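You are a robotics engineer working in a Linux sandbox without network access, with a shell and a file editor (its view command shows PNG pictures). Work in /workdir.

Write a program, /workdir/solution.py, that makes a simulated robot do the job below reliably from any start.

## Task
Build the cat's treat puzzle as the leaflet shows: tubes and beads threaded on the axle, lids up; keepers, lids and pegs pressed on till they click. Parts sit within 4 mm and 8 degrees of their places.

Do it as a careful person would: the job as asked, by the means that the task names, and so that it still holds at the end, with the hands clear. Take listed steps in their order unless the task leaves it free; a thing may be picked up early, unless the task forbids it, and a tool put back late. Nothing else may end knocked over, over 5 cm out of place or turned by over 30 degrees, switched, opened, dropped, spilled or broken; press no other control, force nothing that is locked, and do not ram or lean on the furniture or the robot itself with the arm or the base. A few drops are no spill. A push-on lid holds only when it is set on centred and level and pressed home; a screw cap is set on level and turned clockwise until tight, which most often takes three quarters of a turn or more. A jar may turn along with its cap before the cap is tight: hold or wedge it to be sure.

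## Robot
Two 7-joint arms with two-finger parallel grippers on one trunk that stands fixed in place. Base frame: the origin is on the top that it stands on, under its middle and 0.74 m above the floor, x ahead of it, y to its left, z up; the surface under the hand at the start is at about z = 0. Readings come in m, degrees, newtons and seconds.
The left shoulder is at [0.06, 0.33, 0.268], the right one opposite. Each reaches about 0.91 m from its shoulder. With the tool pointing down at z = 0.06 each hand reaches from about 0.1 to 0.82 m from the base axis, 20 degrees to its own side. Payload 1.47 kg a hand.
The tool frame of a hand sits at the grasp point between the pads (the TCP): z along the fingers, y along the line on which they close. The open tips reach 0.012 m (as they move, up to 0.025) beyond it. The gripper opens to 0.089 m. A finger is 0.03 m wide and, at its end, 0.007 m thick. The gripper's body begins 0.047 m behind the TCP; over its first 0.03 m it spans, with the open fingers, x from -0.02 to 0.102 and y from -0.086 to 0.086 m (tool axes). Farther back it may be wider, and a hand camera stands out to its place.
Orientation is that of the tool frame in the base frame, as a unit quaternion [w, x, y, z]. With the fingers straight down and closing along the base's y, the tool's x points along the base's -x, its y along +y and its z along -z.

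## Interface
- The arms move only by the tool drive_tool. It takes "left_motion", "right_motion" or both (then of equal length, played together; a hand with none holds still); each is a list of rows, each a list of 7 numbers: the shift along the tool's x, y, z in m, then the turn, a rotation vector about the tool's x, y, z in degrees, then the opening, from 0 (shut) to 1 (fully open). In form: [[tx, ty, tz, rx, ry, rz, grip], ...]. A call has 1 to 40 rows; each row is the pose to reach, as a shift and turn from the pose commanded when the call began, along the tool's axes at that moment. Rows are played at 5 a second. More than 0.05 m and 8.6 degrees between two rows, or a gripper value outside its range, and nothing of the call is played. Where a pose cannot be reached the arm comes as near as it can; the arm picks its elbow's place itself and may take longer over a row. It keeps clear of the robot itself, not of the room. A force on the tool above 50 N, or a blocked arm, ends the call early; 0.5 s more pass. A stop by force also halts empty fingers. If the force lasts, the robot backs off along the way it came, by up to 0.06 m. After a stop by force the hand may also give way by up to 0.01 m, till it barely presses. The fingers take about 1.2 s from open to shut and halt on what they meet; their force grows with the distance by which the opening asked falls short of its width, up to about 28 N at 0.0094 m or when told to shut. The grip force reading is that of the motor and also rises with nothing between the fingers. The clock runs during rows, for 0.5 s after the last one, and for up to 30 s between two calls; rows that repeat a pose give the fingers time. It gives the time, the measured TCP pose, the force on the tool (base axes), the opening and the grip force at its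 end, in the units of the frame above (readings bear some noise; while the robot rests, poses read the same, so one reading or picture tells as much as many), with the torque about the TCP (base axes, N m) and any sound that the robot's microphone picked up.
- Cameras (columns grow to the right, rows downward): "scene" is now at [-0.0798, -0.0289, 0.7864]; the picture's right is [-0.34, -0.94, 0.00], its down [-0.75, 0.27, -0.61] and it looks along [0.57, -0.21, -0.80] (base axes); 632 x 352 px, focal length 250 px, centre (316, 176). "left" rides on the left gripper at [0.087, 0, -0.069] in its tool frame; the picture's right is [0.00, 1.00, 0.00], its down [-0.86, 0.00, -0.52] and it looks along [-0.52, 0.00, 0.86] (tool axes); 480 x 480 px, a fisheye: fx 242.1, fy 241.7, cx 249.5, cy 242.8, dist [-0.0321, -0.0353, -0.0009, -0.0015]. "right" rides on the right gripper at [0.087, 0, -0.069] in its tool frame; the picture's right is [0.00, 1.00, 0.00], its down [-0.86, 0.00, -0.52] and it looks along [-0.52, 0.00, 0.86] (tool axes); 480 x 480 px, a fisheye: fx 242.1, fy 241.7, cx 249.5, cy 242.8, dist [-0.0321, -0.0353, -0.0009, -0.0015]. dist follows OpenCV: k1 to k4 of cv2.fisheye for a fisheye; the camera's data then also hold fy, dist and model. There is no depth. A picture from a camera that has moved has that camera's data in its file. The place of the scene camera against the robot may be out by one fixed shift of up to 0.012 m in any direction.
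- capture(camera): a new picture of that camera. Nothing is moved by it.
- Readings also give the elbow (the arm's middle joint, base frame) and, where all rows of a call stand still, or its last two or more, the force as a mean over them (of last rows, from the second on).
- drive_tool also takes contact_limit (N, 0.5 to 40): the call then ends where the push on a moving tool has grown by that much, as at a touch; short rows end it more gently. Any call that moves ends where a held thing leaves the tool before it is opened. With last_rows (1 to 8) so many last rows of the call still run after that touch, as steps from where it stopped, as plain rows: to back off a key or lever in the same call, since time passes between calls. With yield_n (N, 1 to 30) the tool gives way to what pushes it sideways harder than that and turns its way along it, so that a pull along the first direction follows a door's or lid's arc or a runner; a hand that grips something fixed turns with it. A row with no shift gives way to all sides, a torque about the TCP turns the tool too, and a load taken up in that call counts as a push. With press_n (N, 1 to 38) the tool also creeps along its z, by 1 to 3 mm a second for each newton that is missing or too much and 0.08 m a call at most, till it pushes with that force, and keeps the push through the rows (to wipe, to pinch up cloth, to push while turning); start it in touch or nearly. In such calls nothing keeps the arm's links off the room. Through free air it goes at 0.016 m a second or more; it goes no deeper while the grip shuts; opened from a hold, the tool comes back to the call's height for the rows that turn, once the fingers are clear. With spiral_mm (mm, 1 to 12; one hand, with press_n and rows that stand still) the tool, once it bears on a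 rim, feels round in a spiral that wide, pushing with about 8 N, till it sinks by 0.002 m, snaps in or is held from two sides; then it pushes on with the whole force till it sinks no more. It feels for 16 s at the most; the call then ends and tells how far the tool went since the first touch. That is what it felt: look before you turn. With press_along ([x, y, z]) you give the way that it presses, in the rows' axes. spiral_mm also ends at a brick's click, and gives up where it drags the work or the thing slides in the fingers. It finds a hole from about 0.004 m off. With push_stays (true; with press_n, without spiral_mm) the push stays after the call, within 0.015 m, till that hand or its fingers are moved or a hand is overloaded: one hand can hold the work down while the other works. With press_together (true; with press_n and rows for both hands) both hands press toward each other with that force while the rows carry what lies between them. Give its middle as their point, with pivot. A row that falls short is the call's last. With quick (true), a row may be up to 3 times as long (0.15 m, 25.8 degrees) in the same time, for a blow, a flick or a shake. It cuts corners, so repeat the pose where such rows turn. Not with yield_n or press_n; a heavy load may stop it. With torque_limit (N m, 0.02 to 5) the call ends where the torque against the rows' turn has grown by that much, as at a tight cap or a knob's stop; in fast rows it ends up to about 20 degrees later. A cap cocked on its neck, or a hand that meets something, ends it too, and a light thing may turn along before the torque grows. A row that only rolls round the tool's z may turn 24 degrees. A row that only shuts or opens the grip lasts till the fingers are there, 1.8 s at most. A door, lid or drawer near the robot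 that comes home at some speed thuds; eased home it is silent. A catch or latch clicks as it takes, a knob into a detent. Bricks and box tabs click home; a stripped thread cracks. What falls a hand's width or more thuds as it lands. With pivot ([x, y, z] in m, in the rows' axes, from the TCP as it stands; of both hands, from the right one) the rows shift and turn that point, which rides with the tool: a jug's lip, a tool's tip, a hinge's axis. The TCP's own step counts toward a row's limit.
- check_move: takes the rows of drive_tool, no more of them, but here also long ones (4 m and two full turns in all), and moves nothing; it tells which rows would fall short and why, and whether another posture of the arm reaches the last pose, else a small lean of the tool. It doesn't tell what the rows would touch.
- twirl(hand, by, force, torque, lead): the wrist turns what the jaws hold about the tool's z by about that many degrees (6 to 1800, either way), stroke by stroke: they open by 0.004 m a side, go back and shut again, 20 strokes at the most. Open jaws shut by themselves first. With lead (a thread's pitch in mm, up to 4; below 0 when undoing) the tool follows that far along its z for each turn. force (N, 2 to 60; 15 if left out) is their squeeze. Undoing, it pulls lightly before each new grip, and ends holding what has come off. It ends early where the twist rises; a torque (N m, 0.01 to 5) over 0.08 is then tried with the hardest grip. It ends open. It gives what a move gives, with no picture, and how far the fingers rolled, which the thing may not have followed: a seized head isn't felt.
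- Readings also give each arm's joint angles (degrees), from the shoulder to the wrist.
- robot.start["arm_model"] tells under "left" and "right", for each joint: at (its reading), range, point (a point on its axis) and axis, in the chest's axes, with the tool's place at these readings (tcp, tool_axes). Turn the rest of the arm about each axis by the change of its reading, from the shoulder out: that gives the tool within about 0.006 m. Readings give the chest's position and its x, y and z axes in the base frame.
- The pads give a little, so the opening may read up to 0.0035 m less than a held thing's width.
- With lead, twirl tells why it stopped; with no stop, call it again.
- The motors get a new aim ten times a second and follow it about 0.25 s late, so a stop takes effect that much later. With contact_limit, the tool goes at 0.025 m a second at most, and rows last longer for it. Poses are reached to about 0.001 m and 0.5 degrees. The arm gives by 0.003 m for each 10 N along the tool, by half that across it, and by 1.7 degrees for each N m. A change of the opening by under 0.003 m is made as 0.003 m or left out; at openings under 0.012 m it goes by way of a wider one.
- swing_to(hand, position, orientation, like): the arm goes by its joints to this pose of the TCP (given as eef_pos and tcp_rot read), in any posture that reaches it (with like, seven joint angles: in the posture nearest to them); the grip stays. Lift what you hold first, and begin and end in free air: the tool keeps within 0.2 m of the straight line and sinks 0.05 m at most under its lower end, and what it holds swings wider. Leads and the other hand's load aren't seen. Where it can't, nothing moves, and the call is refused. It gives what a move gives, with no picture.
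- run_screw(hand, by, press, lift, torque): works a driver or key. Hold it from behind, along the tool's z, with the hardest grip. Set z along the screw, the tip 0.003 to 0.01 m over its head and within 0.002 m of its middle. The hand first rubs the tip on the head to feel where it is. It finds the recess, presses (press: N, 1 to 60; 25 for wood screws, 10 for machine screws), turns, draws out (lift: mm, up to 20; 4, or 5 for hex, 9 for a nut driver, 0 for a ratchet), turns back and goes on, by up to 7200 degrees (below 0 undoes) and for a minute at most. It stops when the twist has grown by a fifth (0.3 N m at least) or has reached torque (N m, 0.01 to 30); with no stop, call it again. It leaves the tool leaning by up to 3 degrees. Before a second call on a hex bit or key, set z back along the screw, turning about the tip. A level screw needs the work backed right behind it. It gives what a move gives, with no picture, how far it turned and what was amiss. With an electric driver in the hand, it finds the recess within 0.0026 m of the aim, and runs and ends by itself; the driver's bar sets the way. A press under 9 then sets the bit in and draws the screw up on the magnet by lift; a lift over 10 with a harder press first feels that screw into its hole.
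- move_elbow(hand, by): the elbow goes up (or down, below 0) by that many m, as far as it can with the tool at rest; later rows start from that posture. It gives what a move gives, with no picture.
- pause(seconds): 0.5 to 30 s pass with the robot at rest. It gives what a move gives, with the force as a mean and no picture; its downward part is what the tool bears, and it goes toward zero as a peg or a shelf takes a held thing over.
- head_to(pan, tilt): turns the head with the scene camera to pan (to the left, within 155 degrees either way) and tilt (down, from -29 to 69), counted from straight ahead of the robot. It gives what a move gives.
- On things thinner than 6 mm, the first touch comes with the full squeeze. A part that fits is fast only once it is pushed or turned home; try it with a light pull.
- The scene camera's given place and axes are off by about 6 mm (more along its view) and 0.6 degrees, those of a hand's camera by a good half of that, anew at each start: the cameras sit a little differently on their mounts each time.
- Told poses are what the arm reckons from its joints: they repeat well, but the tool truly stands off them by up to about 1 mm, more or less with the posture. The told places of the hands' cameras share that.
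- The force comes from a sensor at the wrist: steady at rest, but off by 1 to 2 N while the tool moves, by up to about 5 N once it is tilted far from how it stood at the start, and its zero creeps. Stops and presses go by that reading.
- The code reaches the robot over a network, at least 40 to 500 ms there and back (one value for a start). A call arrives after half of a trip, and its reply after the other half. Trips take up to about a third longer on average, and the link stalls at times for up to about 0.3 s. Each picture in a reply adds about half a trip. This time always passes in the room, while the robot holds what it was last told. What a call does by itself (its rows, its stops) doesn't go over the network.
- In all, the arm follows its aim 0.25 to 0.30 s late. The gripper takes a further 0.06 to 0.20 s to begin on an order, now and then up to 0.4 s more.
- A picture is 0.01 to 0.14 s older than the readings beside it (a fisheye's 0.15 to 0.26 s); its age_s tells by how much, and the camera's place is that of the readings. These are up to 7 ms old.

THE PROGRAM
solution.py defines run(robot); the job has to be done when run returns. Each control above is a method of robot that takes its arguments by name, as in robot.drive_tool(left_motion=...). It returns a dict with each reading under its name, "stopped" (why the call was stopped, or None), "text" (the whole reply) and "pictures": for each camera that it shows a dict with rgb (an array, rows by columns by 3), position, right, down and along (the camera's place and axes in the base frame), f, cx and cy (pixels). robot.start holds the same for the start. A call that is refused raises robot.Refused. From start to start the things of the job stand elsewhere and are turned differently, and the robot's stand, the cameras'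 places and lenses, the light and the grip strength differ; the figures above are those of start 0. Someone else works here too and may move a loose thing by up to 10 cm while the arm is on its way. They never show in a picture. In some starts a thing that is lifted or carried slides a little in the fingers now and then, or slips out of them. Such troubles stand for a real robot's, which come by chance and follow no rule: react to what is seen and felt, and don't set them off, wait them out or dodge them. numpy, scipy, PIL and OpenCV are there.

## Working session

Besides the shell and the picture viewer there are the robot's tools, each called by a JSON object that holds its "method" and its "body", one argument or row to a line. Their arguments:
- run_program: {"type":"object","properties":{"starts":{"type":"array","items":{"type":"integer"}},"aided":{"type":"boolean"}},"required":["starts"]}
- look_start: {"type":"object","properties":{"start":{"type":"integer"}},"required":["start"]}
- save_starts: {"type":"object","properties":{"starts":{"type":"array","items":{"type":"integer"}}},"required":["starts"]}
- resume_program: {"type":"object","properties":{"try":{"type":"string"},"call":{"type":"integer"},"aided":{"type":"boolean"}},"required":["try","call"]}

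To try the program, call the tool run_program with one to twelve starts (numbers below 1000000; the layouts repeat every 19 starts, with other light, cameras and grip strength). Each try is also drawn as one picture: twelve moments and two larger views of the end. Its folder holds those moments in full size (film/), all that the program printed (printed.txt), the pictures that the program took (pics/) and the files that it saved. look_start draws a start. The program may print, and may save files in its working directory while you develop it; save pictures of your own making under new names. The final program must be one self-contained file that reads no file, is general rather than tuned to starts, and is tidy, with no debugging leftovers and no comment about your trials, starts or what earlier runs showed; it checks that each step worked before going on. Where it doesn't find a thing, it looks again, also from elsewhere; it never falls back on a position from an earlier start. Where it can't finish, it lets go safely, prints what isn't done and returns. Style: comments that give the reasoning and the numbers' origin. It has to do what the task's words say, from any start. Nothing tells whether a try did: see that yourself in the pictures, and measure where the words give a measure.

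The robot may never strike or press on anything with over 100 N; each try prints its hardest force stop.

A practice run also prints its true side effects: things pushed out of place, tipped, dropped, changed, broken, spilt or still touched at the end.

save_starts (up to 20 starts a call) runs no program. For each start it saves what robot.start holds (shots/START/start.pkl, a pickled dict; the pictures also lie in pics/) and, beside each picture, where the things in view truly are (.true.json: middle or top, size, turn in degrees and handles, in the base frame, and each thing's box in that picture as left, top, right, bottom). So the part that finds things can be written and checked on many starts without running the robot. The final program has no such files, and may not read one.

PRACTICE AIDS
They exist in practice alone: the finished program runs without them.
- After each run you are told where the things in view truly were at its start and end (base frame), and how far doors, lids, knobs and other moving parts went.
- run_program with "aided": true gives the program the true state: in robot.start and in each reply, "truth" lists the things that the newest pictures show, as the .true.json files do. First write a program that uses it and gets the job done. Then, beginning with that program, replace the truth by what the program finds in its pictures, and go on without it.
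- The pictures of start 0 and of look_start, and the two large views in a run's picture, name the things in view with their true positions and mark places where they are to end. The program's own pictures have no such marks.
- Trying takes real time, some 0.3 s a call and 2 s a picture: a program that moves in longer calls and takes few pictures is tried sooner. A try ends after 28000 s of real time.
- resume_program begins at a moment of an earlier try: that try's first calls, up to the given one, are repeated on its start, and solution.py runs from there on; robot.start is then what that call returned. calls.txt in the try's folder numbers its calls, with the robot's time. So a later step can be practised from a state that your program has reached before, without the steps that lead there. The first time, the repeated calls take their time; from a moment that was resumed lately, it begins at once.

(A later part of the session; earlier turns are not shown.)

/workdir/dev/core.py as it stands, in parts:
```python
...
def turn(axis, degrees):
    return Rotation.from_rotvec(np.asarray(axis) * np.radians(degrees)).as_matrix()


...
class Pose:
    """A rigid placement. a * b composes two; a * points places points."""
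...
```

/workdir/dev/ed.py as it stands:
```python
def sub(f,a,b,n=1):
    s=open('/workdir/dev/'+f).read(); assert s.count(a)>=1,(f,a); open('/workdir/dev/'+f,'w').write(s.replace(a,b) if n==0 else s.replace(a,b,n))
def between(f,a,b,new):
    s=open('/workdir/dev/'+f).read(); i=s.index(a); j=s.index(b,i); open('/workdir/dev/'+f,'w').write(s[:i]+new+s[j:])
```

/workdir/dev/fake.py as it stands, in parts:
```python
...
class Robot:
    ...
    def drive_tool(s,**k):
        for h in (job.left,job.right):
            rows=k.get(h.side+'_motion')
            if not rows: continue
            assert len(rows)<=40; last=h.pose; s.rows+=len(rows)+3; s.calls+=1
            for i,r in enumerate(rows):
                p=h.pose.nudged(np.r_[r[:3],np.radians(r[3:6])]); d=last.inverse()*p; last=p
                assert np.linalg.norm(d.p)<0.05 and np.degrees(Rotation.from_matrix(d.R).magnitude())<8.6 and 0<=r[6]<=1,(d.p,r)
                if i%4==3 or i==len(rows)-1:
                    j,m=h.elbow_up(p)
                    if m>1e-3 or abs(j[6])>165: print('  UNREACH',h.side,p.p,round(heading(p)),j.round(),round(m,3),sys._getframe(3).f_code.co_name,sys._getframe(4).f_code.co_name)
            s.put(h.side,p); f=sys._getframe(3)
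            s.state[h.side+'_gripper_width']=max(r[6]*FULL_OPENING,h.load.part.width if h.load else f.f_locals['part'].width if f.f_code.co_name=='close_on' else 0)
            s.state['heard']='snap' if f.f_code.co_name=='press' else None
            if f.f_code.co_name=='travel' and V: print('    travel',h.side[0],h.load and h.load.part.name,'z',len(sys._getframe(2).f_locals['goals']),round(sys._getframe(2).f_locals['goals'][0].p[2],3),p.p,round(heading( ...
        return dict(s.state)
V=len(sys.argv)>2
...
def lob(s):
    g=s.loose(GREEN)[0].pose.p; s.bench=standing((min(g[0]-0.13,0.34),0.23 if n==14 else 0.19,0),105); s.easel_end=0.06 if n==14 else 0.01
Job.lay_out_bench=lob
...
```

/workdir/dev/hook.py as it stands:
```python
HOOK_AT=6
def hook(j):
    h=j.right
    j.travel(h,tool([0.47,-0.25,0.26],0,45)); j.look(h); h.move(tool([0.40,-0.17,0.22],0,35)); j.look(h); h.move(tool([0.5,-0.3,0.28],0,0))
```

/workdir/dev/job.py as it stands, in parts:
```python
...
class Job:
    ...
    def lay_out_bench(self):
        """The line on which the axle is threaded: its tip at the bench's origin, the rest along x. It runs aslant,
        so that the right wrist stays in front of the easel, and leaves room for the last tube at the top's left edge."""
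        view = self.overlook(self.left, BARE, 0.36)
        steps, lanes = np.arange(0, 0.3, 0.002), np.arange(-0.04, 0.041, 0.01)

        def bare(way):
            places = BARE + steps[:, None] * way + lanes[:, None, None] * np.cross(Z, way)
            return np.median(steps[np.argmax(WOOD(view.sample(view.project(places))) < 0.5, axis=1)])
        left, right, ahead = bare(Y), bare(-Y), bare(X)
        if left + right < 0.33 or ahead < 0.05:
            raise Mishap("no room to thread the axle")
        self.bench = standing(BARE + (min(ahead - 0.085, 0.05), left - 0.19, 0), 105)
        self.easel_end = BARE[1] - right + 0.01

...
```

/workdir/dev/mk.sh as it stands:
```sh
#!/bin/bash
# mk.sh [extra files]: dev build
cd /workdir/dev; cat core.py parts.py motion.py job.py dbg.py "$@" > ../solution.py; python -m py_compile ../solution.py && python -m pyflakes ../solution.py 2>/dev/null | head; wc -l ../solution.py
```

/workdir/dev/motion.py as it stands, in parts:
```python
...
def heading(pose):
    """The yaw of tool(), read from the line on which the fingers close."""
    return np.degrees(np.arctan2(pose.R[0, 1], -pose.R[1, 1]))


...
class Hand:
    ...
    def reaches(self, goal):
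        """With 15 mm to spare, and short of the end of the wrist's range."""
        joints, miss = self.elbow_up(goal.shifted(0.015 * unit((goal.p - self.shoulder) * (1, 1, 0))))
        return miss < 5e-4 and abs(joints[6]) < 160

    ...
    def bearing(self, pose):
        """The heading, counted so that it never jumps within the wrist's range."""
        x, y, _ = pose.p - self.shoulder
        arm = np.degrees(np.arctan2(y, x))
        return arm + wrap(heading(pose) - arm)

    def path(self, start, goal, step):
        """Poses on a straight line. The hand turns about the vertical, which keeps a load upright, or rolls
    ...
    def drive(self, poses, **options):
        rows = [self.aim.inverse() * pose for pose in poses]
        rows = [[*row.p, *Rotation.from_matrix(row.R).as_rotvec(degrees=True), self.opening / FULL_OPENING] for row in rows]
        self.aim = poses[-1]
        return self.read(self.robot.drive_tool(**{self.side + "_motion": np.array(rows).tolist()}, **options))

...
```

```bash
cd /workdir/dev; python - <<'E'
from ed import *
between('motion.py','    def path(self, start, goal, step):','    def drive(','''    def path(self, start, goal, step):
        """Poses on a straight line. The hand turns about the vertical, which keeps a load upright. Where its pitch
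        changes anyway, it rolls about itself instead, which keeps the wrist from swinging out of reach."""
        by = self.bearing(goal) - self.bearing(start)
        lean = Rotation.from_matrix(goal.R @ start.R.T @ turn(Z, -by)).as_rotvec(degrees=True)
        if np.linalg.norm(lean) < 10:
            def turned(k):
                return turn(Z, by * (k - 1)) @ turn(lean, k) @ turn(Z, by) @ start.R
        else:
            lean = Rotation.from_matrix(goal.R @ turn(Z, by) @ start.R.T).as_rotvec(degrees=True)

            def turned(k):
                return turn(lean, k) @ start.R @ turn(Z, -by * k)
        swept = Rotation.from_matrix([turned(k + 0.01) @ turned(k).T for k in (0, 0.5, 1)]).magnitude().max() / 0.01
        count = int(max(1, np.ceil(np.linalg.norm(goal.p - start.p) / step), np.ceil(np.degrees(swept) / 8)))
        return [Pose(start.p + (goal.p - start.p) * k, turned(k)) for k in np.arange(1, count + 1) / count]

''')
E
for n in $(seq 0 18); do echo $n; done | OMP_NUM_THREADS=1 OPENBLAS_NUM_THREADS=1 xargs -P2 -n1 python fake.py
```

```text
1 ok 406 824.8
  UNREACH left [0.335 0.23  0.138] -38 [ 18. -51.   0. 181.  27.  22. -43.] 0.022 travel present_axle
0 ok 406 826.0
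2 ok 406 825.2
3 ok 406 823.0
4 ok 405 820.0
5 ok 406 829.0
  UNREACH left [0.337 0.238 0.138] -39 [ 16. -51.   0. 181.  30.  23. -48.] 0.016 travel present_axle
6 ok 406 820.2
7 ok 406 824.0
  UNREACH left [0.338 0.233 0.138] -40 [ 17. -50.   0. 181.  32.  23. -51.] 0.007 travel present_axle
8 ok 406 824.0
9 ok 404 813.8
10 ok 406 826.2
11 ok 406 821.0
  UNREACH left [0.335 0.232 0.138] -39 [ 17. -51.   0. 181.  29.  23. -46.] 0.018 travel present_axle
12 ok 406 827.4
  UNREACH left [0.331 0.231 0.138] -40 [ 17. -53.   0. 181.  28.  24. -46.] 0.026 travel present_axle
13 ok 406 825.2
15 ok 406 823.6
14 ok 416 856.8
17 ok 404 818.0
16 ok 406 822.8
18 ok 406 822.2
```

```bash
cd /workdir/dev; python - <<'E'
from ed import *
sub('motion.py','''        """With 15 mm to spare, and short of the end of the wrist's range."""''','''        """With 15 mm to spare, and short of the ends of the elbow's and the wrist's ranges."""''')
sub('motion.py','return miss < 5e-4 and abs(joints[6]) < 160','return miss < 5e-4 and joints[3] < 165 and abs(joints[6]) < 160')
sub('fake.py',"round(heading(p)))\n        return","round(heading(p)),j.round())\n        return")
E
python fake.py 0 v | grep -A10 -E "present_axle|advance" ; python fake.py 13 v | grep -A3 -E "present_axle"
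```

```text
present_axle 47 131
    travel l None z 3 0.19 [0.431 0.016 0.087] 5 [ 44.  10.   0. 136. -60.  26. 103.]
    travel l axle z 4 0.15 [0.251 0.417 0.078] -75 [ -48.  -22.    0.  168.   31.   57. -145.]
    travel r None z 3 0.28 [0.306 0.134 0.163] 105 [ 57.   5.   0. 129.  46.  32. -85.]
    travel r None z 3 0.187 [0.403 0.16  0.163] 105 [ 49.  19.   0. 111.  42.  40. -86.]
thread_tube 56 157
    travel r None z 3 0.187 [0.306 0.134 0.163] 105 [ 57.   5.   0. 129.  46.  32. -85.]
    travel r None z 3 0.187 [0.403 0.16  0.163] 105 [ 49.  19.   0. 111.  42.  40. -86.]
    travel r None z 3 0.187 [0.325 0.142 0.146] 105 [ 57.  11.   0. 122.  26.  36. -68.]
    travel r purple tube z 3 0.058 [0.324 0.146 0.057] 105 [ 59.  22.   0. 122.  35.  25. -77.]
thread_bead 85 200
--
advance_axle 166 351
thread_tube 167 354
    travel r None z 3 0.186 [0.541 0.106 0.15 ] 95 [ 42.  40.   0.  73.   0.  67. -53.]
    travel r orange tube z 3 0.096 [0.333 0.11  0.096] 105 [ 58.  19.   0. 116.   0.  45. -47.]
    travel r None z 3 0.187 [0.315 0.102 0.163] 105 [ 53.   2.   0. 133.  46.  34. -89.]
    travel r None z 3 0.187 [0.412 0.128 0.163] 105 [ 45.  16.   0. 114.  42.  41. -90.]
    travel r None z 3 0.187 [0.333 0.11  0.146] 105 [ 54.   8.   0. 126.  27.  36. -71.]
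    travel r orange tube z 3 0.058 [0.332 0.114 0.057] 105 [ 56.  19.   0. 127.  38.  25. -82.]
centre_axle 199 412
    travel r None z 3 0.187 [0.315 0.102 0.163] 105 [ 53.   2.   0. 133.  46.  34. -89.]
    travel r None z 3 0.187 [0.412 0.128 0.163] 105 [ 45.  16.   0. 114.  42.  41. -90.]
present_axle 47 132
    travel l None z 3 0.19 [0.424 0.019 0.087] 1 [ 43.   8.   0. 138. -63.  23. 101.]
    travel l axle z 4 0.15 [0.25  0.417 0.078] -75 [ -49.  -23.    0.  168.   31.   57. -145.]
    travel r None z 3 0.28 [0.305 0.134 0.163] 105 [ 57.   5.   0. 129.  46.  32. -85.]
```

```bash
cd /workdir/dev; python - <<'E'
from ed import *
sub('motion.py','joints[3] < 165','joints[3] < 170')
sub('job.py','left - 0.19, 0), 105)','left - 0.19, 0), 100)')
sub('fake.py',',0),105)',',0),100)')
E
for n in 0 5 12 13 14 18; do echo $n; done | OMP_NUM_THREADS=1 OPENBLAS_NUM_THREADS=1 xargs -P2 -n1 python fake.py; ./mk.sh hook.py
```

```text
0 ok 406 827.4
5 ok 406 829.4
13 ok 406 826.8
12 ok 406 829.0
18 ok 406 823.2
14 ok 416 856.0
1394 ../solution.py
```

{"method": "run_program", "body": {
  "starts": [5,14,15,18],
  "aided": true
}}

```text
start 5: the program ran to its end; ended at 449 s after 238 calls; force stops 0; side effects: cz axle is still touched; picture: runs/011_start5/film.png
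truly, at the start (base frame, m): cat puzzle base middle [0.565, -0.232, 0.021], turned 107.0 degrees; upright middle [0.452, -0.643, 0.072], turned 92.0 degrees; upright middle [0.532, -0.64, 0.072], turned -88.0 degrees; axle middle [0.557, 0.047, 0.023], turned -2.0 degrees; orange treat tube middle [0.559, 0.127, 0.052], turned 88.0 degrees; green treat tube middle [0.459, 0.13, 0.052], turned 88.0 degrees; purple treat tube middle [0.659, 0.124, 0.052], turned 88.0 degrees; spacer bead middle [0.642, -0.647, 0.018], turned 92.0 degrees; spacer bead middle [0.64, -0.587, 0.018], turned 92.0 degrees; paw cup middle [0.638, -0.497, 0.025], turned 92.0 degrees; axle keeper middle [0.45, -0.573, 0.016], turned 92.0 degrees; axle keeper middle [0.53, -0.571, 0.016], turned 92.0 degrees; tube lid middle [0.662, 0.214, 0.015], turned 88.0 degrees; tube lid middle [0.562, 0.217, 0.015], turned 88.0 degrees; tube lid middle [0.462, 0.22, 0.015], turned 88.0 degrees; maze peg middle [0.438, -0.518, 0.03], turned 92.0 degrees
truly, at the end (base frame, m): cat puzzle base middle [0.56, -0.233, 0.021], turned 105.0 degrees; upright middle [0.542, -0.357, 0.079], turned 105.0 degrees; upright middle [0.482, -0.135, 0.079], turned -75.0 degrees; axle middle [0.507, 0.359, 0.208], turned 0.0 degrees; orange treat tube middle [0.559, 0.126, 0.052], turned 88.0 degrees; green treat tube middle [0.459, 0.129, 0.052], turned 88.0 degrees; purple treat tube middle [0.735, 0.353, 0.02], turned 42.0 degrees; spacer bead middle [0.642, -0.647, 0.018], turned 92.0 degrees; spacer bead middle [0.64, -0.587, 0.018], turned 92.0 degrees; paw cup middle [0.637, -0.498, 0.025], turned 92.0 degrees; axle keeper middle [0.449, -0.573, 0.016], turned 92.0 degrees; axle keeper middle [0.529,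 -0.571, 0.016], turned 92.0 degrees; tube lid middle [0.662, 0.213, 0.015], turned 88.0 degrees; tube lid middle [0.562, 0.216, 0.015], turned 88.0 degrees; tube lid middle [0.462, 0.219, 0.015], turned 88.0 degrees; maze peg middle [0.438, -0.518, 0.03], turned 92.0 degrees
183 fit_upright: the upright doesn't go in
247 fit_upright: the upright doesn't go in
424 thread_bead: the axle's tip is not to be seen
429 thread_bead: the axle's tip is not to be seen
434 thread_bead: the axle's tip is not to be seen
439 thread_bead: the axle's tip is not to be seen
439 Not done: thread_bead
449 end 238 calls 49 pics

start 14: the program ran to its end; ended at 337 s after 189 calls; force stops 0; side effects: cz tube2 on the floor; cz axle is still touched; picture: runs/011_start14/film.png
truly, at the start (base frame, m): cat puzzle base middle [0.531, -0.146, 0.021], turned 107.0 degrees; upright middle [0.445, -0.585, 0.072], turned 90.0 degrees; upright middle [0.525, -0.585, 0.072], turned -90.0 degrees; axle middle [0.584, 0.08, 0.023], turned 0.0 degrees; orange treat tube middle [0.584, 0.16, 0.052], turned 90.0 degrees; green treat tube middle [0.484, 0.16, 0.052], turned 90.0 degrees; purple treat tube middle [0.684, 0.16, 0.052], turned 90.0 degrees; spacer bead middle [0.635, -0.595, 0.018], turned 90.0 degrees; spacer bead middle [0.635, -0.535, 0.018], turned 90.0 degrees; paw cup middle [0.635, -0.445, 0.025], turned 90.0 degrees; axle keeper middle [0.445, -0.515, 0.016], turned 90.0 degrees; axle keeper middle [0.525, -0.515, 0.016], turned 90.0 degrees; tube lid middle [0.684, 0.25, 0.015], turned 90.0 degrees; tube lid middle [0.584, 0.25, 0.015], turned 90.0 degrees; tube lid middle [0.484, 0.25, 0.015], turned 90.0 degrees; maze peg middle [0.435, -0.46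, 0.03], turned 90.0 degrees
truly, at the end (base frame, m): cat puzzle base middle [0.531, -0.146, 0.021], turned 107.0 degrees; upright middle [0.517, -0.27, 0.079], turned 107.0 degrees; upright middle [0.451, -0.05, 0.079], turned -73.0 degrees; axle middle [0.511, 0.359, 0.208], turned 0.0 degrees; orange treat tube middle [0.584, 0.16, 0.052], turned 90.0 degrees; green treat tube middle [0.484, 0.16, 0.052], turned 90.0 degrees; spacer bead middle [0.635, -0.595, 0.018], turned 90.0 degrees; spacer bead middle [0.635, -0.535, 0.018], turned 90.0 degrees; paw cup middle [0.635, -0.445, 0.025], turned 90.0 degrees; axle keeper middle [0.445, -0.515, 0.016], turned 90.0 degrees; axle keeper middle [0.525, -0.515, 0.016], turned 90.0 degrees; tube lid middle [0.685, 0.25, 0.015], turned 90.0 degrees; tube lid middle [0.499, 0.202, 0.015], turned 32.0 degrees; tube lid middle [0.484, 0.25, 0.015], turned 90.0 degrees; maze peg middle [0.435, -0.46, 0.03], turned 90.0 degrees; maze peg middle [0.455, -0.408, 0.03], turned 90.0 degrees
210 present_axle: the axle's tip is not to be seen
312 thread_bead: the axle's tip is not to be seen
316 thread_bead: the axle's tip is not to be seen
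321 thread_bead: the axle's tip is not to be seen
326 thread_bead: the axle's tip is not to be seen
326 Not done: thread_bead
337 end 189 calls 47 pics

start 15: the program ran to its end; ended at 321 s after 167 calls; force stops 0; side effects: cz tube2 on the floor; cz axle is still touched; picture: runs/011_start15/film.png
truly, at the start (base frame, m): cat puzzle base middle [0.509, -0.192, 0.021], turned 94.0 degrees; upright middle [0.445, -0.635, 0.072], turned 90.0 degrees; upright middle [0.525, -0.635, 0.072], turned -90.0 degrees; axle middle [0.54, 0.034, 0.023], turned -8.0 degrees; orange treat tube middle [0.551, 0.113, 0.052], turned 82.0 degrees; green treat tube middle [0.452, 0.127, 0.052], turned 82.0 degrees; purple treat tube middle [0.651, 0.1, 0.052], turned 82.0 degrees; spacer bead middle [0.635, -0.645, 0.018], turned 90.0 degrees; spacer bead middle [0.635, -0.585, 0.018], turned 90.0 degrees; paw cup middle [0.635, -0.495, 0.025], turned 90.0 degrees; axle keeper middle [0.445, -0.565, 0.016], turned 90.0 degrees; axle keeper middle [0.525, -0.565, 0.016], turned 90.0 degrees; tube lid middle [0.663, 0.189, 0.015], turned 82.0 degrees; tube lid middle [0.564, 0.203, 0.015], turned 82.0 degrees; tube lid middle [0.465, 0.217, 0.015], turned 82.0 degrees; maze peg middle [0.435, -0.51, 0.03], turned 90.0 degrees
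truly, at the end (base frame, m): cat puzzle base middle [0.509, -0.192, 0.021], turned 94.0 degrees; upright middle [0.468, -0.311, 0.079], turned 94.0 degrees; upright middle [0.45, -0.082, 0.079], turned -86.0 degrees; axle middle [0.513, 0.36, 0.208], turned 0.0 degrees; orange treat tube middle [0.551, 0.114, 0.052], turned 82.0 degrees; green treat tube middle [0.452, 0.128, 0.052], turned 82.0 degrees; spacer bead middle [0.635, -0.645, 0.018], turned 90.0 degrees; spacer bead middle [0.635, -0.585, 0.018], turned 90.0 degrees; paw cup middle [0.635, -0.495, 0.025], turned 90.0 degrees; axle keeper middle [0.445, -0.565, 0.016], turned 90.0 degrees; axle keeper middle [0.525, -0.565, 0.016], turned 90.0 degrees; tube lid middle [0.689, 0.159, 0.015], turned 72.0 degrees; tube lid middle [0.564, 0.203, 0.015], turned 82.0 degrees; tube lid middle [0.465, 0.217, 0.015], turned 82.0 degrees; maze peg middle [0.435, -0.51, 0.03], turned 90.0 degrees; maze peg middle [0.455, -0.458, 0.03], turned 90.0 degrees
224 present_axle: the axle's tip is not to be seen
295 thread_bead: the axle's tip is not to be seen
300 thread_bead: the axle's tip is not to be seen
305 thread_bead: the axle's tip is not to be seen
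310 thread_bead: the axle's tip is not to be seen
310 Not done: thread_bead
321 end 167 calls 47 pics

start 18: the program ran to its end; ended at 268 s after 117 calls; force stops 0; side effects: cz axle is still touched; picture: runs/011_start18/film.png
truly, at the start (base frame, m): cat puzzle base middle [0.527, -0.243, 0.021], turned 85.0 degrees; upright middle [0.445, -0.635, 0.072], turned 90.0 degrees; upright middle [0.525, -0.635, 0.072], turned -90.0 degrees; axle middle [0.521, 0.046, 0.023], turned -6.0 degrees; orange treat tube middle [0.53, 0.125, 0.052], turned 84.0 degrees; green treat tube middle [0.431, 0.136, 0.052], turned 84.0 degrees; purple treat tube middle [0.63, 0.114, 0.052], turned 84.0 degrees; spacer bead middle [0.635, -0.645, 0.018], turned 90.0 degrees; spacer bead middle [0.635, -0.585, 0.018], turned 90.0 degrees; paw cup middle [0.635, -0.495, 0.025], turned 90.0 degrees; axle keeper middle [0.445, -0.565, 0.016], turned 90.0 degrees; axle keeper middle [0.525, -0.565, 0.016], turned 90.0 degrees; tube lid middle [0.64, 0.204, 0.015], turned 84.0 degrees; tube lid middle [0.54, 0.215, 0.015], turned 84.0 degrees; tube lid middle [0.441, 0.226, 0.015], turned 84.0 degrees; maze peg middle [0.435, -0.51, 0.03], turned 90.0 degrees
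truly, at the end (base frame, m): cat puzzle base middle [0.526, -0.243, 0.021], turned 85.0 degrees; upright middle [0.467, -0.354, 0.079], turned 85.0 degrees; upright middle [0.485, -0.125, 0.079], turned -94.0 degrees; axle middle [0.51, 0.359, 0.21], turned 0.0 degrees; orange treat tube middle [0.53, 0.124, 0.052], turned 84.0 degrees; green treat tube middle [0.431, 0.135, 0.052], turned 84.0 degrees; purple treat tube middle [0.318, 0.141, 0.044], turned 97.0 degrees; spacer bead middle [0.635, -0.645, 0.018], turned 90.0 degrees; spacer bead middle [0.635, -0.585, 0.018], turned 90.0 degrees; paw cup middle [0.635, -0.495, 0.025], turned 90.0 degrees; axle keeper middle [0.445, -0.565, 0.016], turned 90.0 degrees; axle keeper middle [0.525, -0.565, 0.016], turned 90.0 degrees; tube lid middle [0.639, 0.203, 0.015], turned 84.0 degrees; tube lid middle [0.54, 0.214, 0.015], turned 84.0 degrees; tube lid middle [0.441, 0.225, 0.015], turned 84.0 degrees; maze peg middle [0.435, -0.51, 0.03], turned 90.0 degrees
239 present_axle: the axle's tip is not to be seen
245 present_axle: the axle's tip is not to be seen
251 present_axle: the axle's tip is not to be seen
256 present_axle: the axle's tip is not to be seen
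256 Not done: present_axle
268 end 117 calls 40 pics
```

```bash
cd /workdir/runs; grep -v "fit check_load" 011_start5/log.txt | cut -c1-190 | sed -n 1,175p
```

```text
     3 c1    swing_to left None [ -6. -23.   1. 131.   0.  72.  -5.]
     6 c2    swing_to right None [-24.  -3.  -1. 112.   0.  71. -24.]
     6 c2 STEP 1 calibrate right
    10 c4   pic 1 r overlook<calibrate
    10 c4     fit seek_base base d [-1.2  0.3  0. ] [ 0.   0.  -1.1] m 1.00 vs truth [-0.2  2.3 -0.5 -0.1]
    10 c4     fit seek_base base d [-1.   0.5  0. ] [ 0.   0.  -1.3] m 0.43 vs truth [-33.  -60.5  -0.5  89.7]
    13 c6   pic 2 r calibrate
    17 c8   pic 3 r calibrate
    20 c10   pic 4 r calibrate
    26 c12   pic 5 r calibrate
    30 c14   pic 6 r calibrate
    30 c14  CAL right [ 1.6 -0.5  2.5 -0.1  2.1  0.9] vs truth [ 0.1 -0.3 -0.5 -0.1]
    30 c14 STEP 2 survey right  
    35 c16   pic 7 r overlook<survey
    37 c18   pic 8 r overlook<survey
    37 c18     find upright 0.99 [ 0.6 -0.3  0.  -0.6] 0.99 [ 0.6 -0.3  0.  -0.6] 0.90 [ 0.4 -1.1  0.  -1.3] 0.44 [-14.1 -14.1   0.   81.2]
    37 c18     find keeper 0.99 [ 1.5 -0.2 -0.8  0.1] 0.98 [ 1.   0.2 -0.8 -0.1] 0.98 [ 1.   0.2 -0.8 -0.2] 0.98 [ 1.   0.2 -0.8 -0.1] 0.94 [ 1.5 -0.1 -0.8 -0. ]
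    37 c18     find peg 1.00 [61.2  1.3  0.   0. ] 1.00 [ 1.4 -0.7  0.   0. ] 1.00 [19.9 51.8  0.   0. ] 1.00 [79.9 53.5  0.   0. ]
    37 c18     find bead 1.00 [ 1.7 -0.8 -0.5  0. ] 1.00 [ 1.3 -0.7 -0.5  0. ]
    37 c18     find cup 0.91 [ 1.  -0.6  0.3  0. ]
    37 c18 STEP 3 calibrate left
    47 c21   pic 9 l overlook<calibrate
    47 c21     fit seek_base base d [ 1.  -2.2  0. ] [ 0.   0.  -1.1] m 0.82 vs truth [ 4.1  0.4 -0.5 -0.1]
    47 c21     fit seek_base base d [-1.2  1.6  0. ] [ 0.   0.  -1.3] m 0.40 vs truth [-28.  -61.7  -0.5  89.7]
    51 c23   pic 10 l calibrate
    55 c25   pic 11 l calibrate
    59 c27   pic 12 l calibrate
    65 c29    move_elbow left 0.021771831777749773 [ 19.  41.  24.  77.  16.  52. -73.]
    65 c30   pic 13 l calibrate
    68 c32   pic 14 l calibrate
    68 c32  CAL left [ 2.5  0.1  1.8 -0.4  1.7 -5. ] vs truth [ 1.1 -0.8 -0.5  0.1]
    68 c32 STEP 4 survey left  
    72 c34   pic 15 l overlook<survey
    74 c36   pic 16 l overlook<survey
    74 c36     find axle 1.39 [ 3.  -2.4  0.   0.4] 0.61 [-118.6 -199.4  -10.   -71.6]
    74 c36     find purple tube 0.82 [ 1.7 -1.1  0.   0.5]
    74 c36     find green tube 0.92 [ 1.4 -1.6 -0.   0.6]
    74 c36     find orange tube 0.99 [ 1.9 -1.4 -0.   0.6]
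    74 c36     find lid 1.00 [ 1.2 -1.3 -0.5 -0.1] 1.00 [ 1.4 -1.  -0.5  0.3] 1.00 [ 1.7 -0.6 -0.5 -0.5]
    74 c36 STEP 5 lay_out_bench
    83 c38   pic 17 l overlook<lay_out_bench
    83 c38  BENCH [335. 190.   0.] -0.014000000000000021
    89 c41   pic 18 r hook
    91 c43   pic 19 r hook
    93 c44 STEP 6 fit_upright
    96 c46   pic 20 r pocket_side<fit_upright
    96 c46     fit check upright d [-1.  -0.3  0. ] [0.  0.  0.8] m 0.94 vs truth [-0.6 -1.4  0.  -0.4]
    96 c46  pocket -1 1.5513692959597023
   101 c48    move_elbow right 0.024765983004000458 [ -5.  23. -33.  97.  14.  64. -44.]
   101 c49   pic 21 r approach<fit_upright
   101 c49     fit check upright d [ 0.5 -0.3  0. ] [0.  0.  0.2] m 0.97 vs truth [-0.1 -1.8  0.  -0.2]
   106 c51     touch close_on<fit_upright short -0.4 [ 531.7 -642.3  107.6] F [-0.2 -0.1  0.2]
   108 c52     grip 0.000 w 0.0159 F [-0.2  1.2  0.3] J [ -7  29 -30 103  18  53 -47]
   113 c54   pic 22 r carry_over<fit_upright
   113 c54       truth upright [0.484, -0.137, 0.134] yaw -73.0 tilt 0
   113 c54     load upright slid [0. 0. 0.] refit [ 1.8 -0.5  0.7] m 0.87 vs truth [ 0.2  0.2 -0.1  0. ]
   113 c54     fit check_base base d [-0.7  0.4  0. ] [ 0.   0.  -0.2] m 0.93 vs truth [ 0.5 -0.5 -0.5 -0.1]
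   120 c57    STOP stopped in row 17 (right hand): the force on the tool changed by as mu None drive<touch<lower<fit_upright
   120 c57     touch lower<fit_upright short 2.1 [ 483.7 -136.2  114.6] F [-0.3 -0.4  0.3]
   122 c58     grip 0.030 w 0.03 F [-0.4 -0.2  0.2] J [ 28   8  -4 127   1  45   7]
   123 c60   pic 23 r confirm<fit_upright
   123 c60       truth upright [0.483, -0.136, 0.079] yaw -73.0 tilt 0
   123 c60     fit check_base base d [-0.1 -0.1  0. ] [0. 0. 0.] m 0.94 vs truth [ 0.3 -0.6 -0.5 -0.1]
   123 c60     fit check upright d [ 0.  -0.2  0. ] [0.  0.  0.5] m 0.94 vs truth [ 0.9 -0.9  0.   0.4]
   123 c60 STEP 7 fit_upright
   129 c62    move_elbow right 0.020361660276634996 [  8. -14. -55. 140.  25.  29. -70.]
   129 c63   pic 24 r pocket_side<fit_upright
   129 c63     fit check upright d [-1.5 -1.7  0. ] [0.  0.  0.2] m 0.92 vs truth [-0.9 -2.   0.  -0.5]
   129 c63  pocket 1 1.548500441226099
   131 c65   pic 25 r approach<fit_upright
   131 c65     fit check upright d [1.  1.1 0. ] [0.  0.  0.1] m 0.97 vs truth [ 0.2 -0.9  0.  -0.4]
   136 c67     touch close_on<fit_upright short -0.3 [ 452.6 -644.5  107.7] F [-0.4  0.   0.4]
   138 c68     grip 0.000 w 0.0159 F [-0.5  0.3  0.2] J [  2  20 -43 119  18  48 -53]
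   142 c70   pic 26 r carry_over<fit_upright
   142 c70       truth upright [0.552, -0.358, 0.135] yaw 107.0 tilt 0
   142 c70     load upright slid [ 0.7 -0.5  5. ] refit [0.1 0.  0.7] m 0.89 vs truth [ 0.4 -0.6  4.7 -0.1]
   142 c70     fit check_base base d [-0.2  0.7  0. ] [ 0.   0.  -0.1] m 0.99 vs truth [ 0.2  0.  -0.5 -0.2]
   149 c73    STOP stopped in row 16 (right hand): the force on the tool changed by as mu None drive<touch<lower<fit_upright
   149 c73     touch lower<fit_upright short 7.3 [ 551.5 -355.5  115. ] F [ 0.  -0.3  0.9]
   155 c76    STOP stopped in row 15 (right hand): the force on the tool changed by as mu None drive<touch<lower<fit_upright
   155 c76     touch lower<fit_upright short 7.2 [ 552.6 -356.   114.9] F [-0.9  0.1  0. ]
   159 c79    STOP stopped in row 4 (right hand): the force on the tool changed by as muc None drive<touch<lower<fit_upright
   159 c79     touch lower<fit_upright short 29.6 [ 552.6 -354.2  137.3] F [-0.7 -0.6  0.6]
   165 c82    STOP stopped in row 15 (right hand): the force on the tool changed by as mu None drive<touch<lower<fit_upright
   165 c82     touch lower<fit_upright short 7.1 [ 550.5 -355.3  114.8] F [ 1.7 -1.1  0.3]
   172 c85    STOP stopped in row 16 (right hand): the force on the tool changed by as mu None drive<touch<lower<fit_upright
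   172 c85     touch lower<fit_upright short 7.4 [ 549.1 -355.6  115.1] F [-0.6  0.1  0.7]
   179 c88    STOP stopped in row 15 (right hand): the force on the tool changed by as mu None drive<touch<lower<fit_upright
   179 c88     touch lower<fit_upright short 7.2 [ 550.1 -356.3  114.9] F [-0.6  2.3  0.8]
   183 c91    STOP stopped in row 3 (right hand): the force on the tool changed by as muc None drive<touch<lower<fit_upright
   183 c91     touch lower<fit_upright short 30.6 [ 551.9 -356.3  138.3] F [-1.   0.6 -0.2]
   183 c91 !! fit_upright: the upright doesn't go in
   192 c94    STOP stopped in row 14 (right hand): the force on the tool changed by as mu None drive<touch<set_down<recover
   192 c94     touch set_down<recover short 9.2 [ 452.9 -644.2  107.9] F [-0.8  0.2  0.7]
   194 c95     grip 0.034 w 0.034 F [-0.6  0.   0.2] J [  0  20 -41 118  17  48 -52]
   198 c98   pic 27 r pocket_side<fit_upright
   198 c98     fit check upright d [-1.   0.4  0. ] [ 0.   0.  -0.1] m 0.92 vs truth [ 0.2 -0.6  0.  -0.5]
   198 c98  pocket 1 1.5285161024341019
   200 c100   pic 28 r approach<fit_upright
   200 c100     fit check upright d [ 0.6 -0.2  0. ] [ 0.   0.  -0.1] m 0.97 vs truth [ 0.7 -0.8  0.  -0.5]
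   205 c102     touch close_on<fit_upright short -0.1 [ 451.2 -645.3  107.9] F [-0.4  0.1  0.5]
   207 c103     grip 0.000 w 0.0159 F [-0.8  1.5  0.7] J [ -1  19 -40 119  17  48 -52]
   211 c105   pic 29 r carry_over<fit_upright
   211 c105     load upright slid [ 2.2 -0.5  6.1] refit [0.5 0.2 0.4] m 0.85 vs truth [ 0.9 -0.8  6.1  0. ]
   211 c105     fit check_base base d [-1.2 -0.1  0. ] [ 0.   0.  -0.4] m 0.99 vs truth [ 0.  -0.  -0.5  0.4]
   218 c108    STOP stopped in row 14 (right hand): the force on the tool changed by as mu None drive<touch<lower<fit_upright
   218 c108     touch lower<fit_upright short 8.3 [ 548.5 -356.   115.3] F [0.4 0.2 1. ]
   222 c111    STOP stopped in row 3 (right hand): the force on the tool changed by as muc None drive<touch<lower<fit_upright
   222 c111     touch lower<fit_upright short 30.5 [ 550.2 -356.3  137.5] F [-0.8 -0.6  0.2]
   225 c114    STOP stopped in row 4 (right hand): the force on the tool changed by as muc None drive<touch<lower<fit_upright
   225 c114     touch lower<fit_upright short 29.5 [ 549.8 -355.   136.5] F [-1.3 -1.4  0. ]
   230 c117    STOP stopped in row 9 (right hand): the force on the tool changed by as muc None drive<touch<lower<fit_upright
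   230 c117     touch lower<fit_upright short 18.9 [ 548.  -355.5  125.9] F [ 1.  -1.  -0.5]
   237 c120    STOP stopped in row 15 (right hand): the force on the tool changed by as mu None drive<touch<lower<fit_upright
   237 c120     touch lower<fit_upright short 8.2 [ 547.3 -355.8  115.2] F [ 1.4 -0.4  0.6]
   243 c123    STOP stopped in row 14 (right hand): the force on the tool changed by as mu None drive<touch<lower<fit_upright
   243 c123     touch lower<fit_upright short 10.2 [ 546.5 -356.9  117.2] F [-1.2  2.6 -0.3]
   247 c126    STOP stopped in row 3 (right hand): the force on the tool changed by as muc None drive<touch<lower<fit_upright
   247 c126     touch lower<fit_upright short 30.9 [ 548.3 -357.4  137.9] F [-1.9 -0.1  0.4]
   247 c126 !! fit_upright: the upright doesn't go in
   256 c129    STOP stopped in row 14 (right hand): the force on the tool changed by as mu None drive<touch<set_down<recover
   256 c129     touch set_down<recover short 10.4 [ 452.7 -643.6  108.4] F [-0.9  0.1  0.8]
   258 c130     grip 0.034 w 0.034 F [-0.7  0.   0.4] J [ -3  20 -38 118  15  49 -51]
   262 c133   pic 30 r pocket_side<fit_upright
   262 c133       truth cat puzzle base [0.562, -0.232, 0.021] yaw 106.0 tilt 0
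   262 c133     fit check upright d [-2.2  0.6  0. ] [0.  0.  0.3] m 0.86 vs truth [-0.3 -0.8  0.  -0.2]
   262 c133  pocket 1 1.7695423963925603
   265 c135   pic 31 r approach<fit_upright
   265 c135     fit check upright d [0.6 0.1 0. ] [ 0.   0.  -0.1] m 0.97 vs truth [ 0.4 -0.7  0.  -0.3]
   270 c137     touch close_on<fit_upright short -0.0 [ 451.6 -643.8  108. ] F [-0.9  0.   0.3]
   271 c138     grip 0.000 w 0.0159 F [-0.9  0.2  0.4] J [ -5  18 -35 119  14  47 -51]
   275 c140   pic 32 r carry_over<fit_upright
   275 c140       truth upright [0.547, -0.357, 0.135] yaw 106.0 tilt 0
   275 c140     load upright slid [ 1.8 -0.2 -0.9] refit [0.8 0.2 0.7] m 0.82 vs truth [ 1.5 -1.3 -1.1  0.3]
   275 c140     fit check_base base d [-2.  -0.7  0. ] [ 0.   0.  -0.8] m 1.00 vs truth [ 0.1 -0.8 -0.5 -0.4]
   282 c143    STOP stopped in row 15 (right hand): the force on the tool changed by as mu None drive<touch<lower<fit_upright
   282 c143     touch lower<fit_upright short 6.6 [ 545.6 -356.5  120.3] F [ 0.2 -0.3 -0.3]
   287 c146    STOP stopped in row 6 (right hand): the force on the tool changed by as muc None drive<touch<lower<fit_upright
   287 c146     touch lower<fit_upright short 23.1 [ 546.6 -357.   136.8] F [-1.3  0.   0.4]
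   291 c149    STOP stopped in row 7 (right hand): the force on the tool changed by as muc None drive<touch<lower<fit_upright
   291 c149     touch lower<fit_upright short 23.5 [ 546.7 -355.3  137.2] F [-1.2 -1.   1.5]
   297 c152    STOP stopped in row 15 (right hand): the force on the tool changed by as mu None drive<touch<lower<fit_upright
   297 c152     touch lower<fit_upright short 5.2 [ 544.3 -356.1  118.9] F [ 0.4 -1.2 -0.9]
   304 c155     touch lower<fit_upright short 1.3 [ 543.5 -356.9  115. ] F [2.  0.8 2.3]
   306 c156     grip 0.030 w 0.03 F [-0.6 -0.1  0.5] J [ 18  13 -22 122   6  48 -23]
   308 c158   pic 33 r confirm<fit_upright
   308 c158       truth upright [0.542, -0.357, 0.079] yaw 105.0 tilt 0
   308 c158     fit check_base base d [-1.  -0.2  0. ] [ 0.   0.  -0.5] m 1.00 vs truth [ 1.1  0.1 -0.5  0.1]
   308 c158     fit check upright d [-0.5 -0.3  0. ] [0.  0.  0.1] m 0.92 vs truth [ 0.4 -0.8  0.   0.2]
   308 c158 STEP 8 stand_ready left 
   315 c161   pic 34 l approach<take<bring<stand_ready
   315 c161     fit check purple tube d [ 0.  -0.3  0. ] [ 0.   0.  -6.6] m 0.97 vs truth [ 1.8 -1.4  0.  -6.1]
   320 c163     touch close_on<take<bring<st short -0.2 [660.5 122.9  63.8] F [-0.6 -0.1  0. ]
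   322 c164     grip 0.000 w 0.0396 F [-0.6  0.1  0.5] J [ 29  43 -13  83  10  55  95]
   331 c166    STOP stopped in row 16 (left hand): the force on the tool changed by as muc None drive<touch<set_down<bring<stand_ready
   331 c166     touch set_down<bring<stand_r short 4.1 [344.6 140.6  55.9] F [-1.1 -0.1  0.9]
   333 c167     grip 0.058 w 0.0585 F [-0.8 -0.2  0.4] J [ 43  -4 -10 155  -1  29 135]
   335 c168 STEP 9 present_axle
   340 c170   pic 35 l approach<take<present_axle
   340 c170       truth purple treat tube [0.344, 0.141, 0.044] yaw 107.0 tilt 0
   340 c170     rod m 1.41 vs truth [ 6.6 -1.1  0.   0.7]
   343 c172     touch close_on<take<present_ short 0.6 [446.3  48.6  39.1] F [-0.4  0.2  0.7]
   345 c173     grip 0.000 w 0.0096 F [0.4 0.7 0.7] J [ 49  16 -14 137 -80  14 112]
   356 c176    move_elbow left 0.21654374621294925 [  -2.  -17.  -41.  160.   21.   51. -136.]
   361 c178   pic 36 r sight_axle<present_axle
   361 c178       truth axle [0.316, 0.313, 0.063] yaw -80.0 tilt 1
   361 c178       truth maze peg [0.456, -0.466, 0.03] yaw 92.0 tilt 0
   361 c178       truth maze peg [0.498, -0.517, 0.03] yaw 92.0 tilt 0
   363 c180   pic 37 r sight_axle<present_axle
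   363 c180     fit sight_axle axle d [-1.4  8.2  0.4] [ 1.4  0.2 -0.5] m 0.41 vs truth [-0.6  1.5  0.7 -0.8] tip [334.2 198.5  62.9]
   365 c181 STEP 10 thread_tube purple tube 
   367 c183   pic 38 r sight_axle<thread_tube
   367 c183       truth axle [0.314, 0.304, 0.065] yaw -80.0 tilt 2
   370 c185   pic 39 r sight_axle<thread_tube
   370 c185     fit sight_axle purple tube d [ 0.3 -0.6  0. ] [0.  0.  6.7] m 0.65 vs truth [ 0.9 -1.4  0.  -0.3]
```

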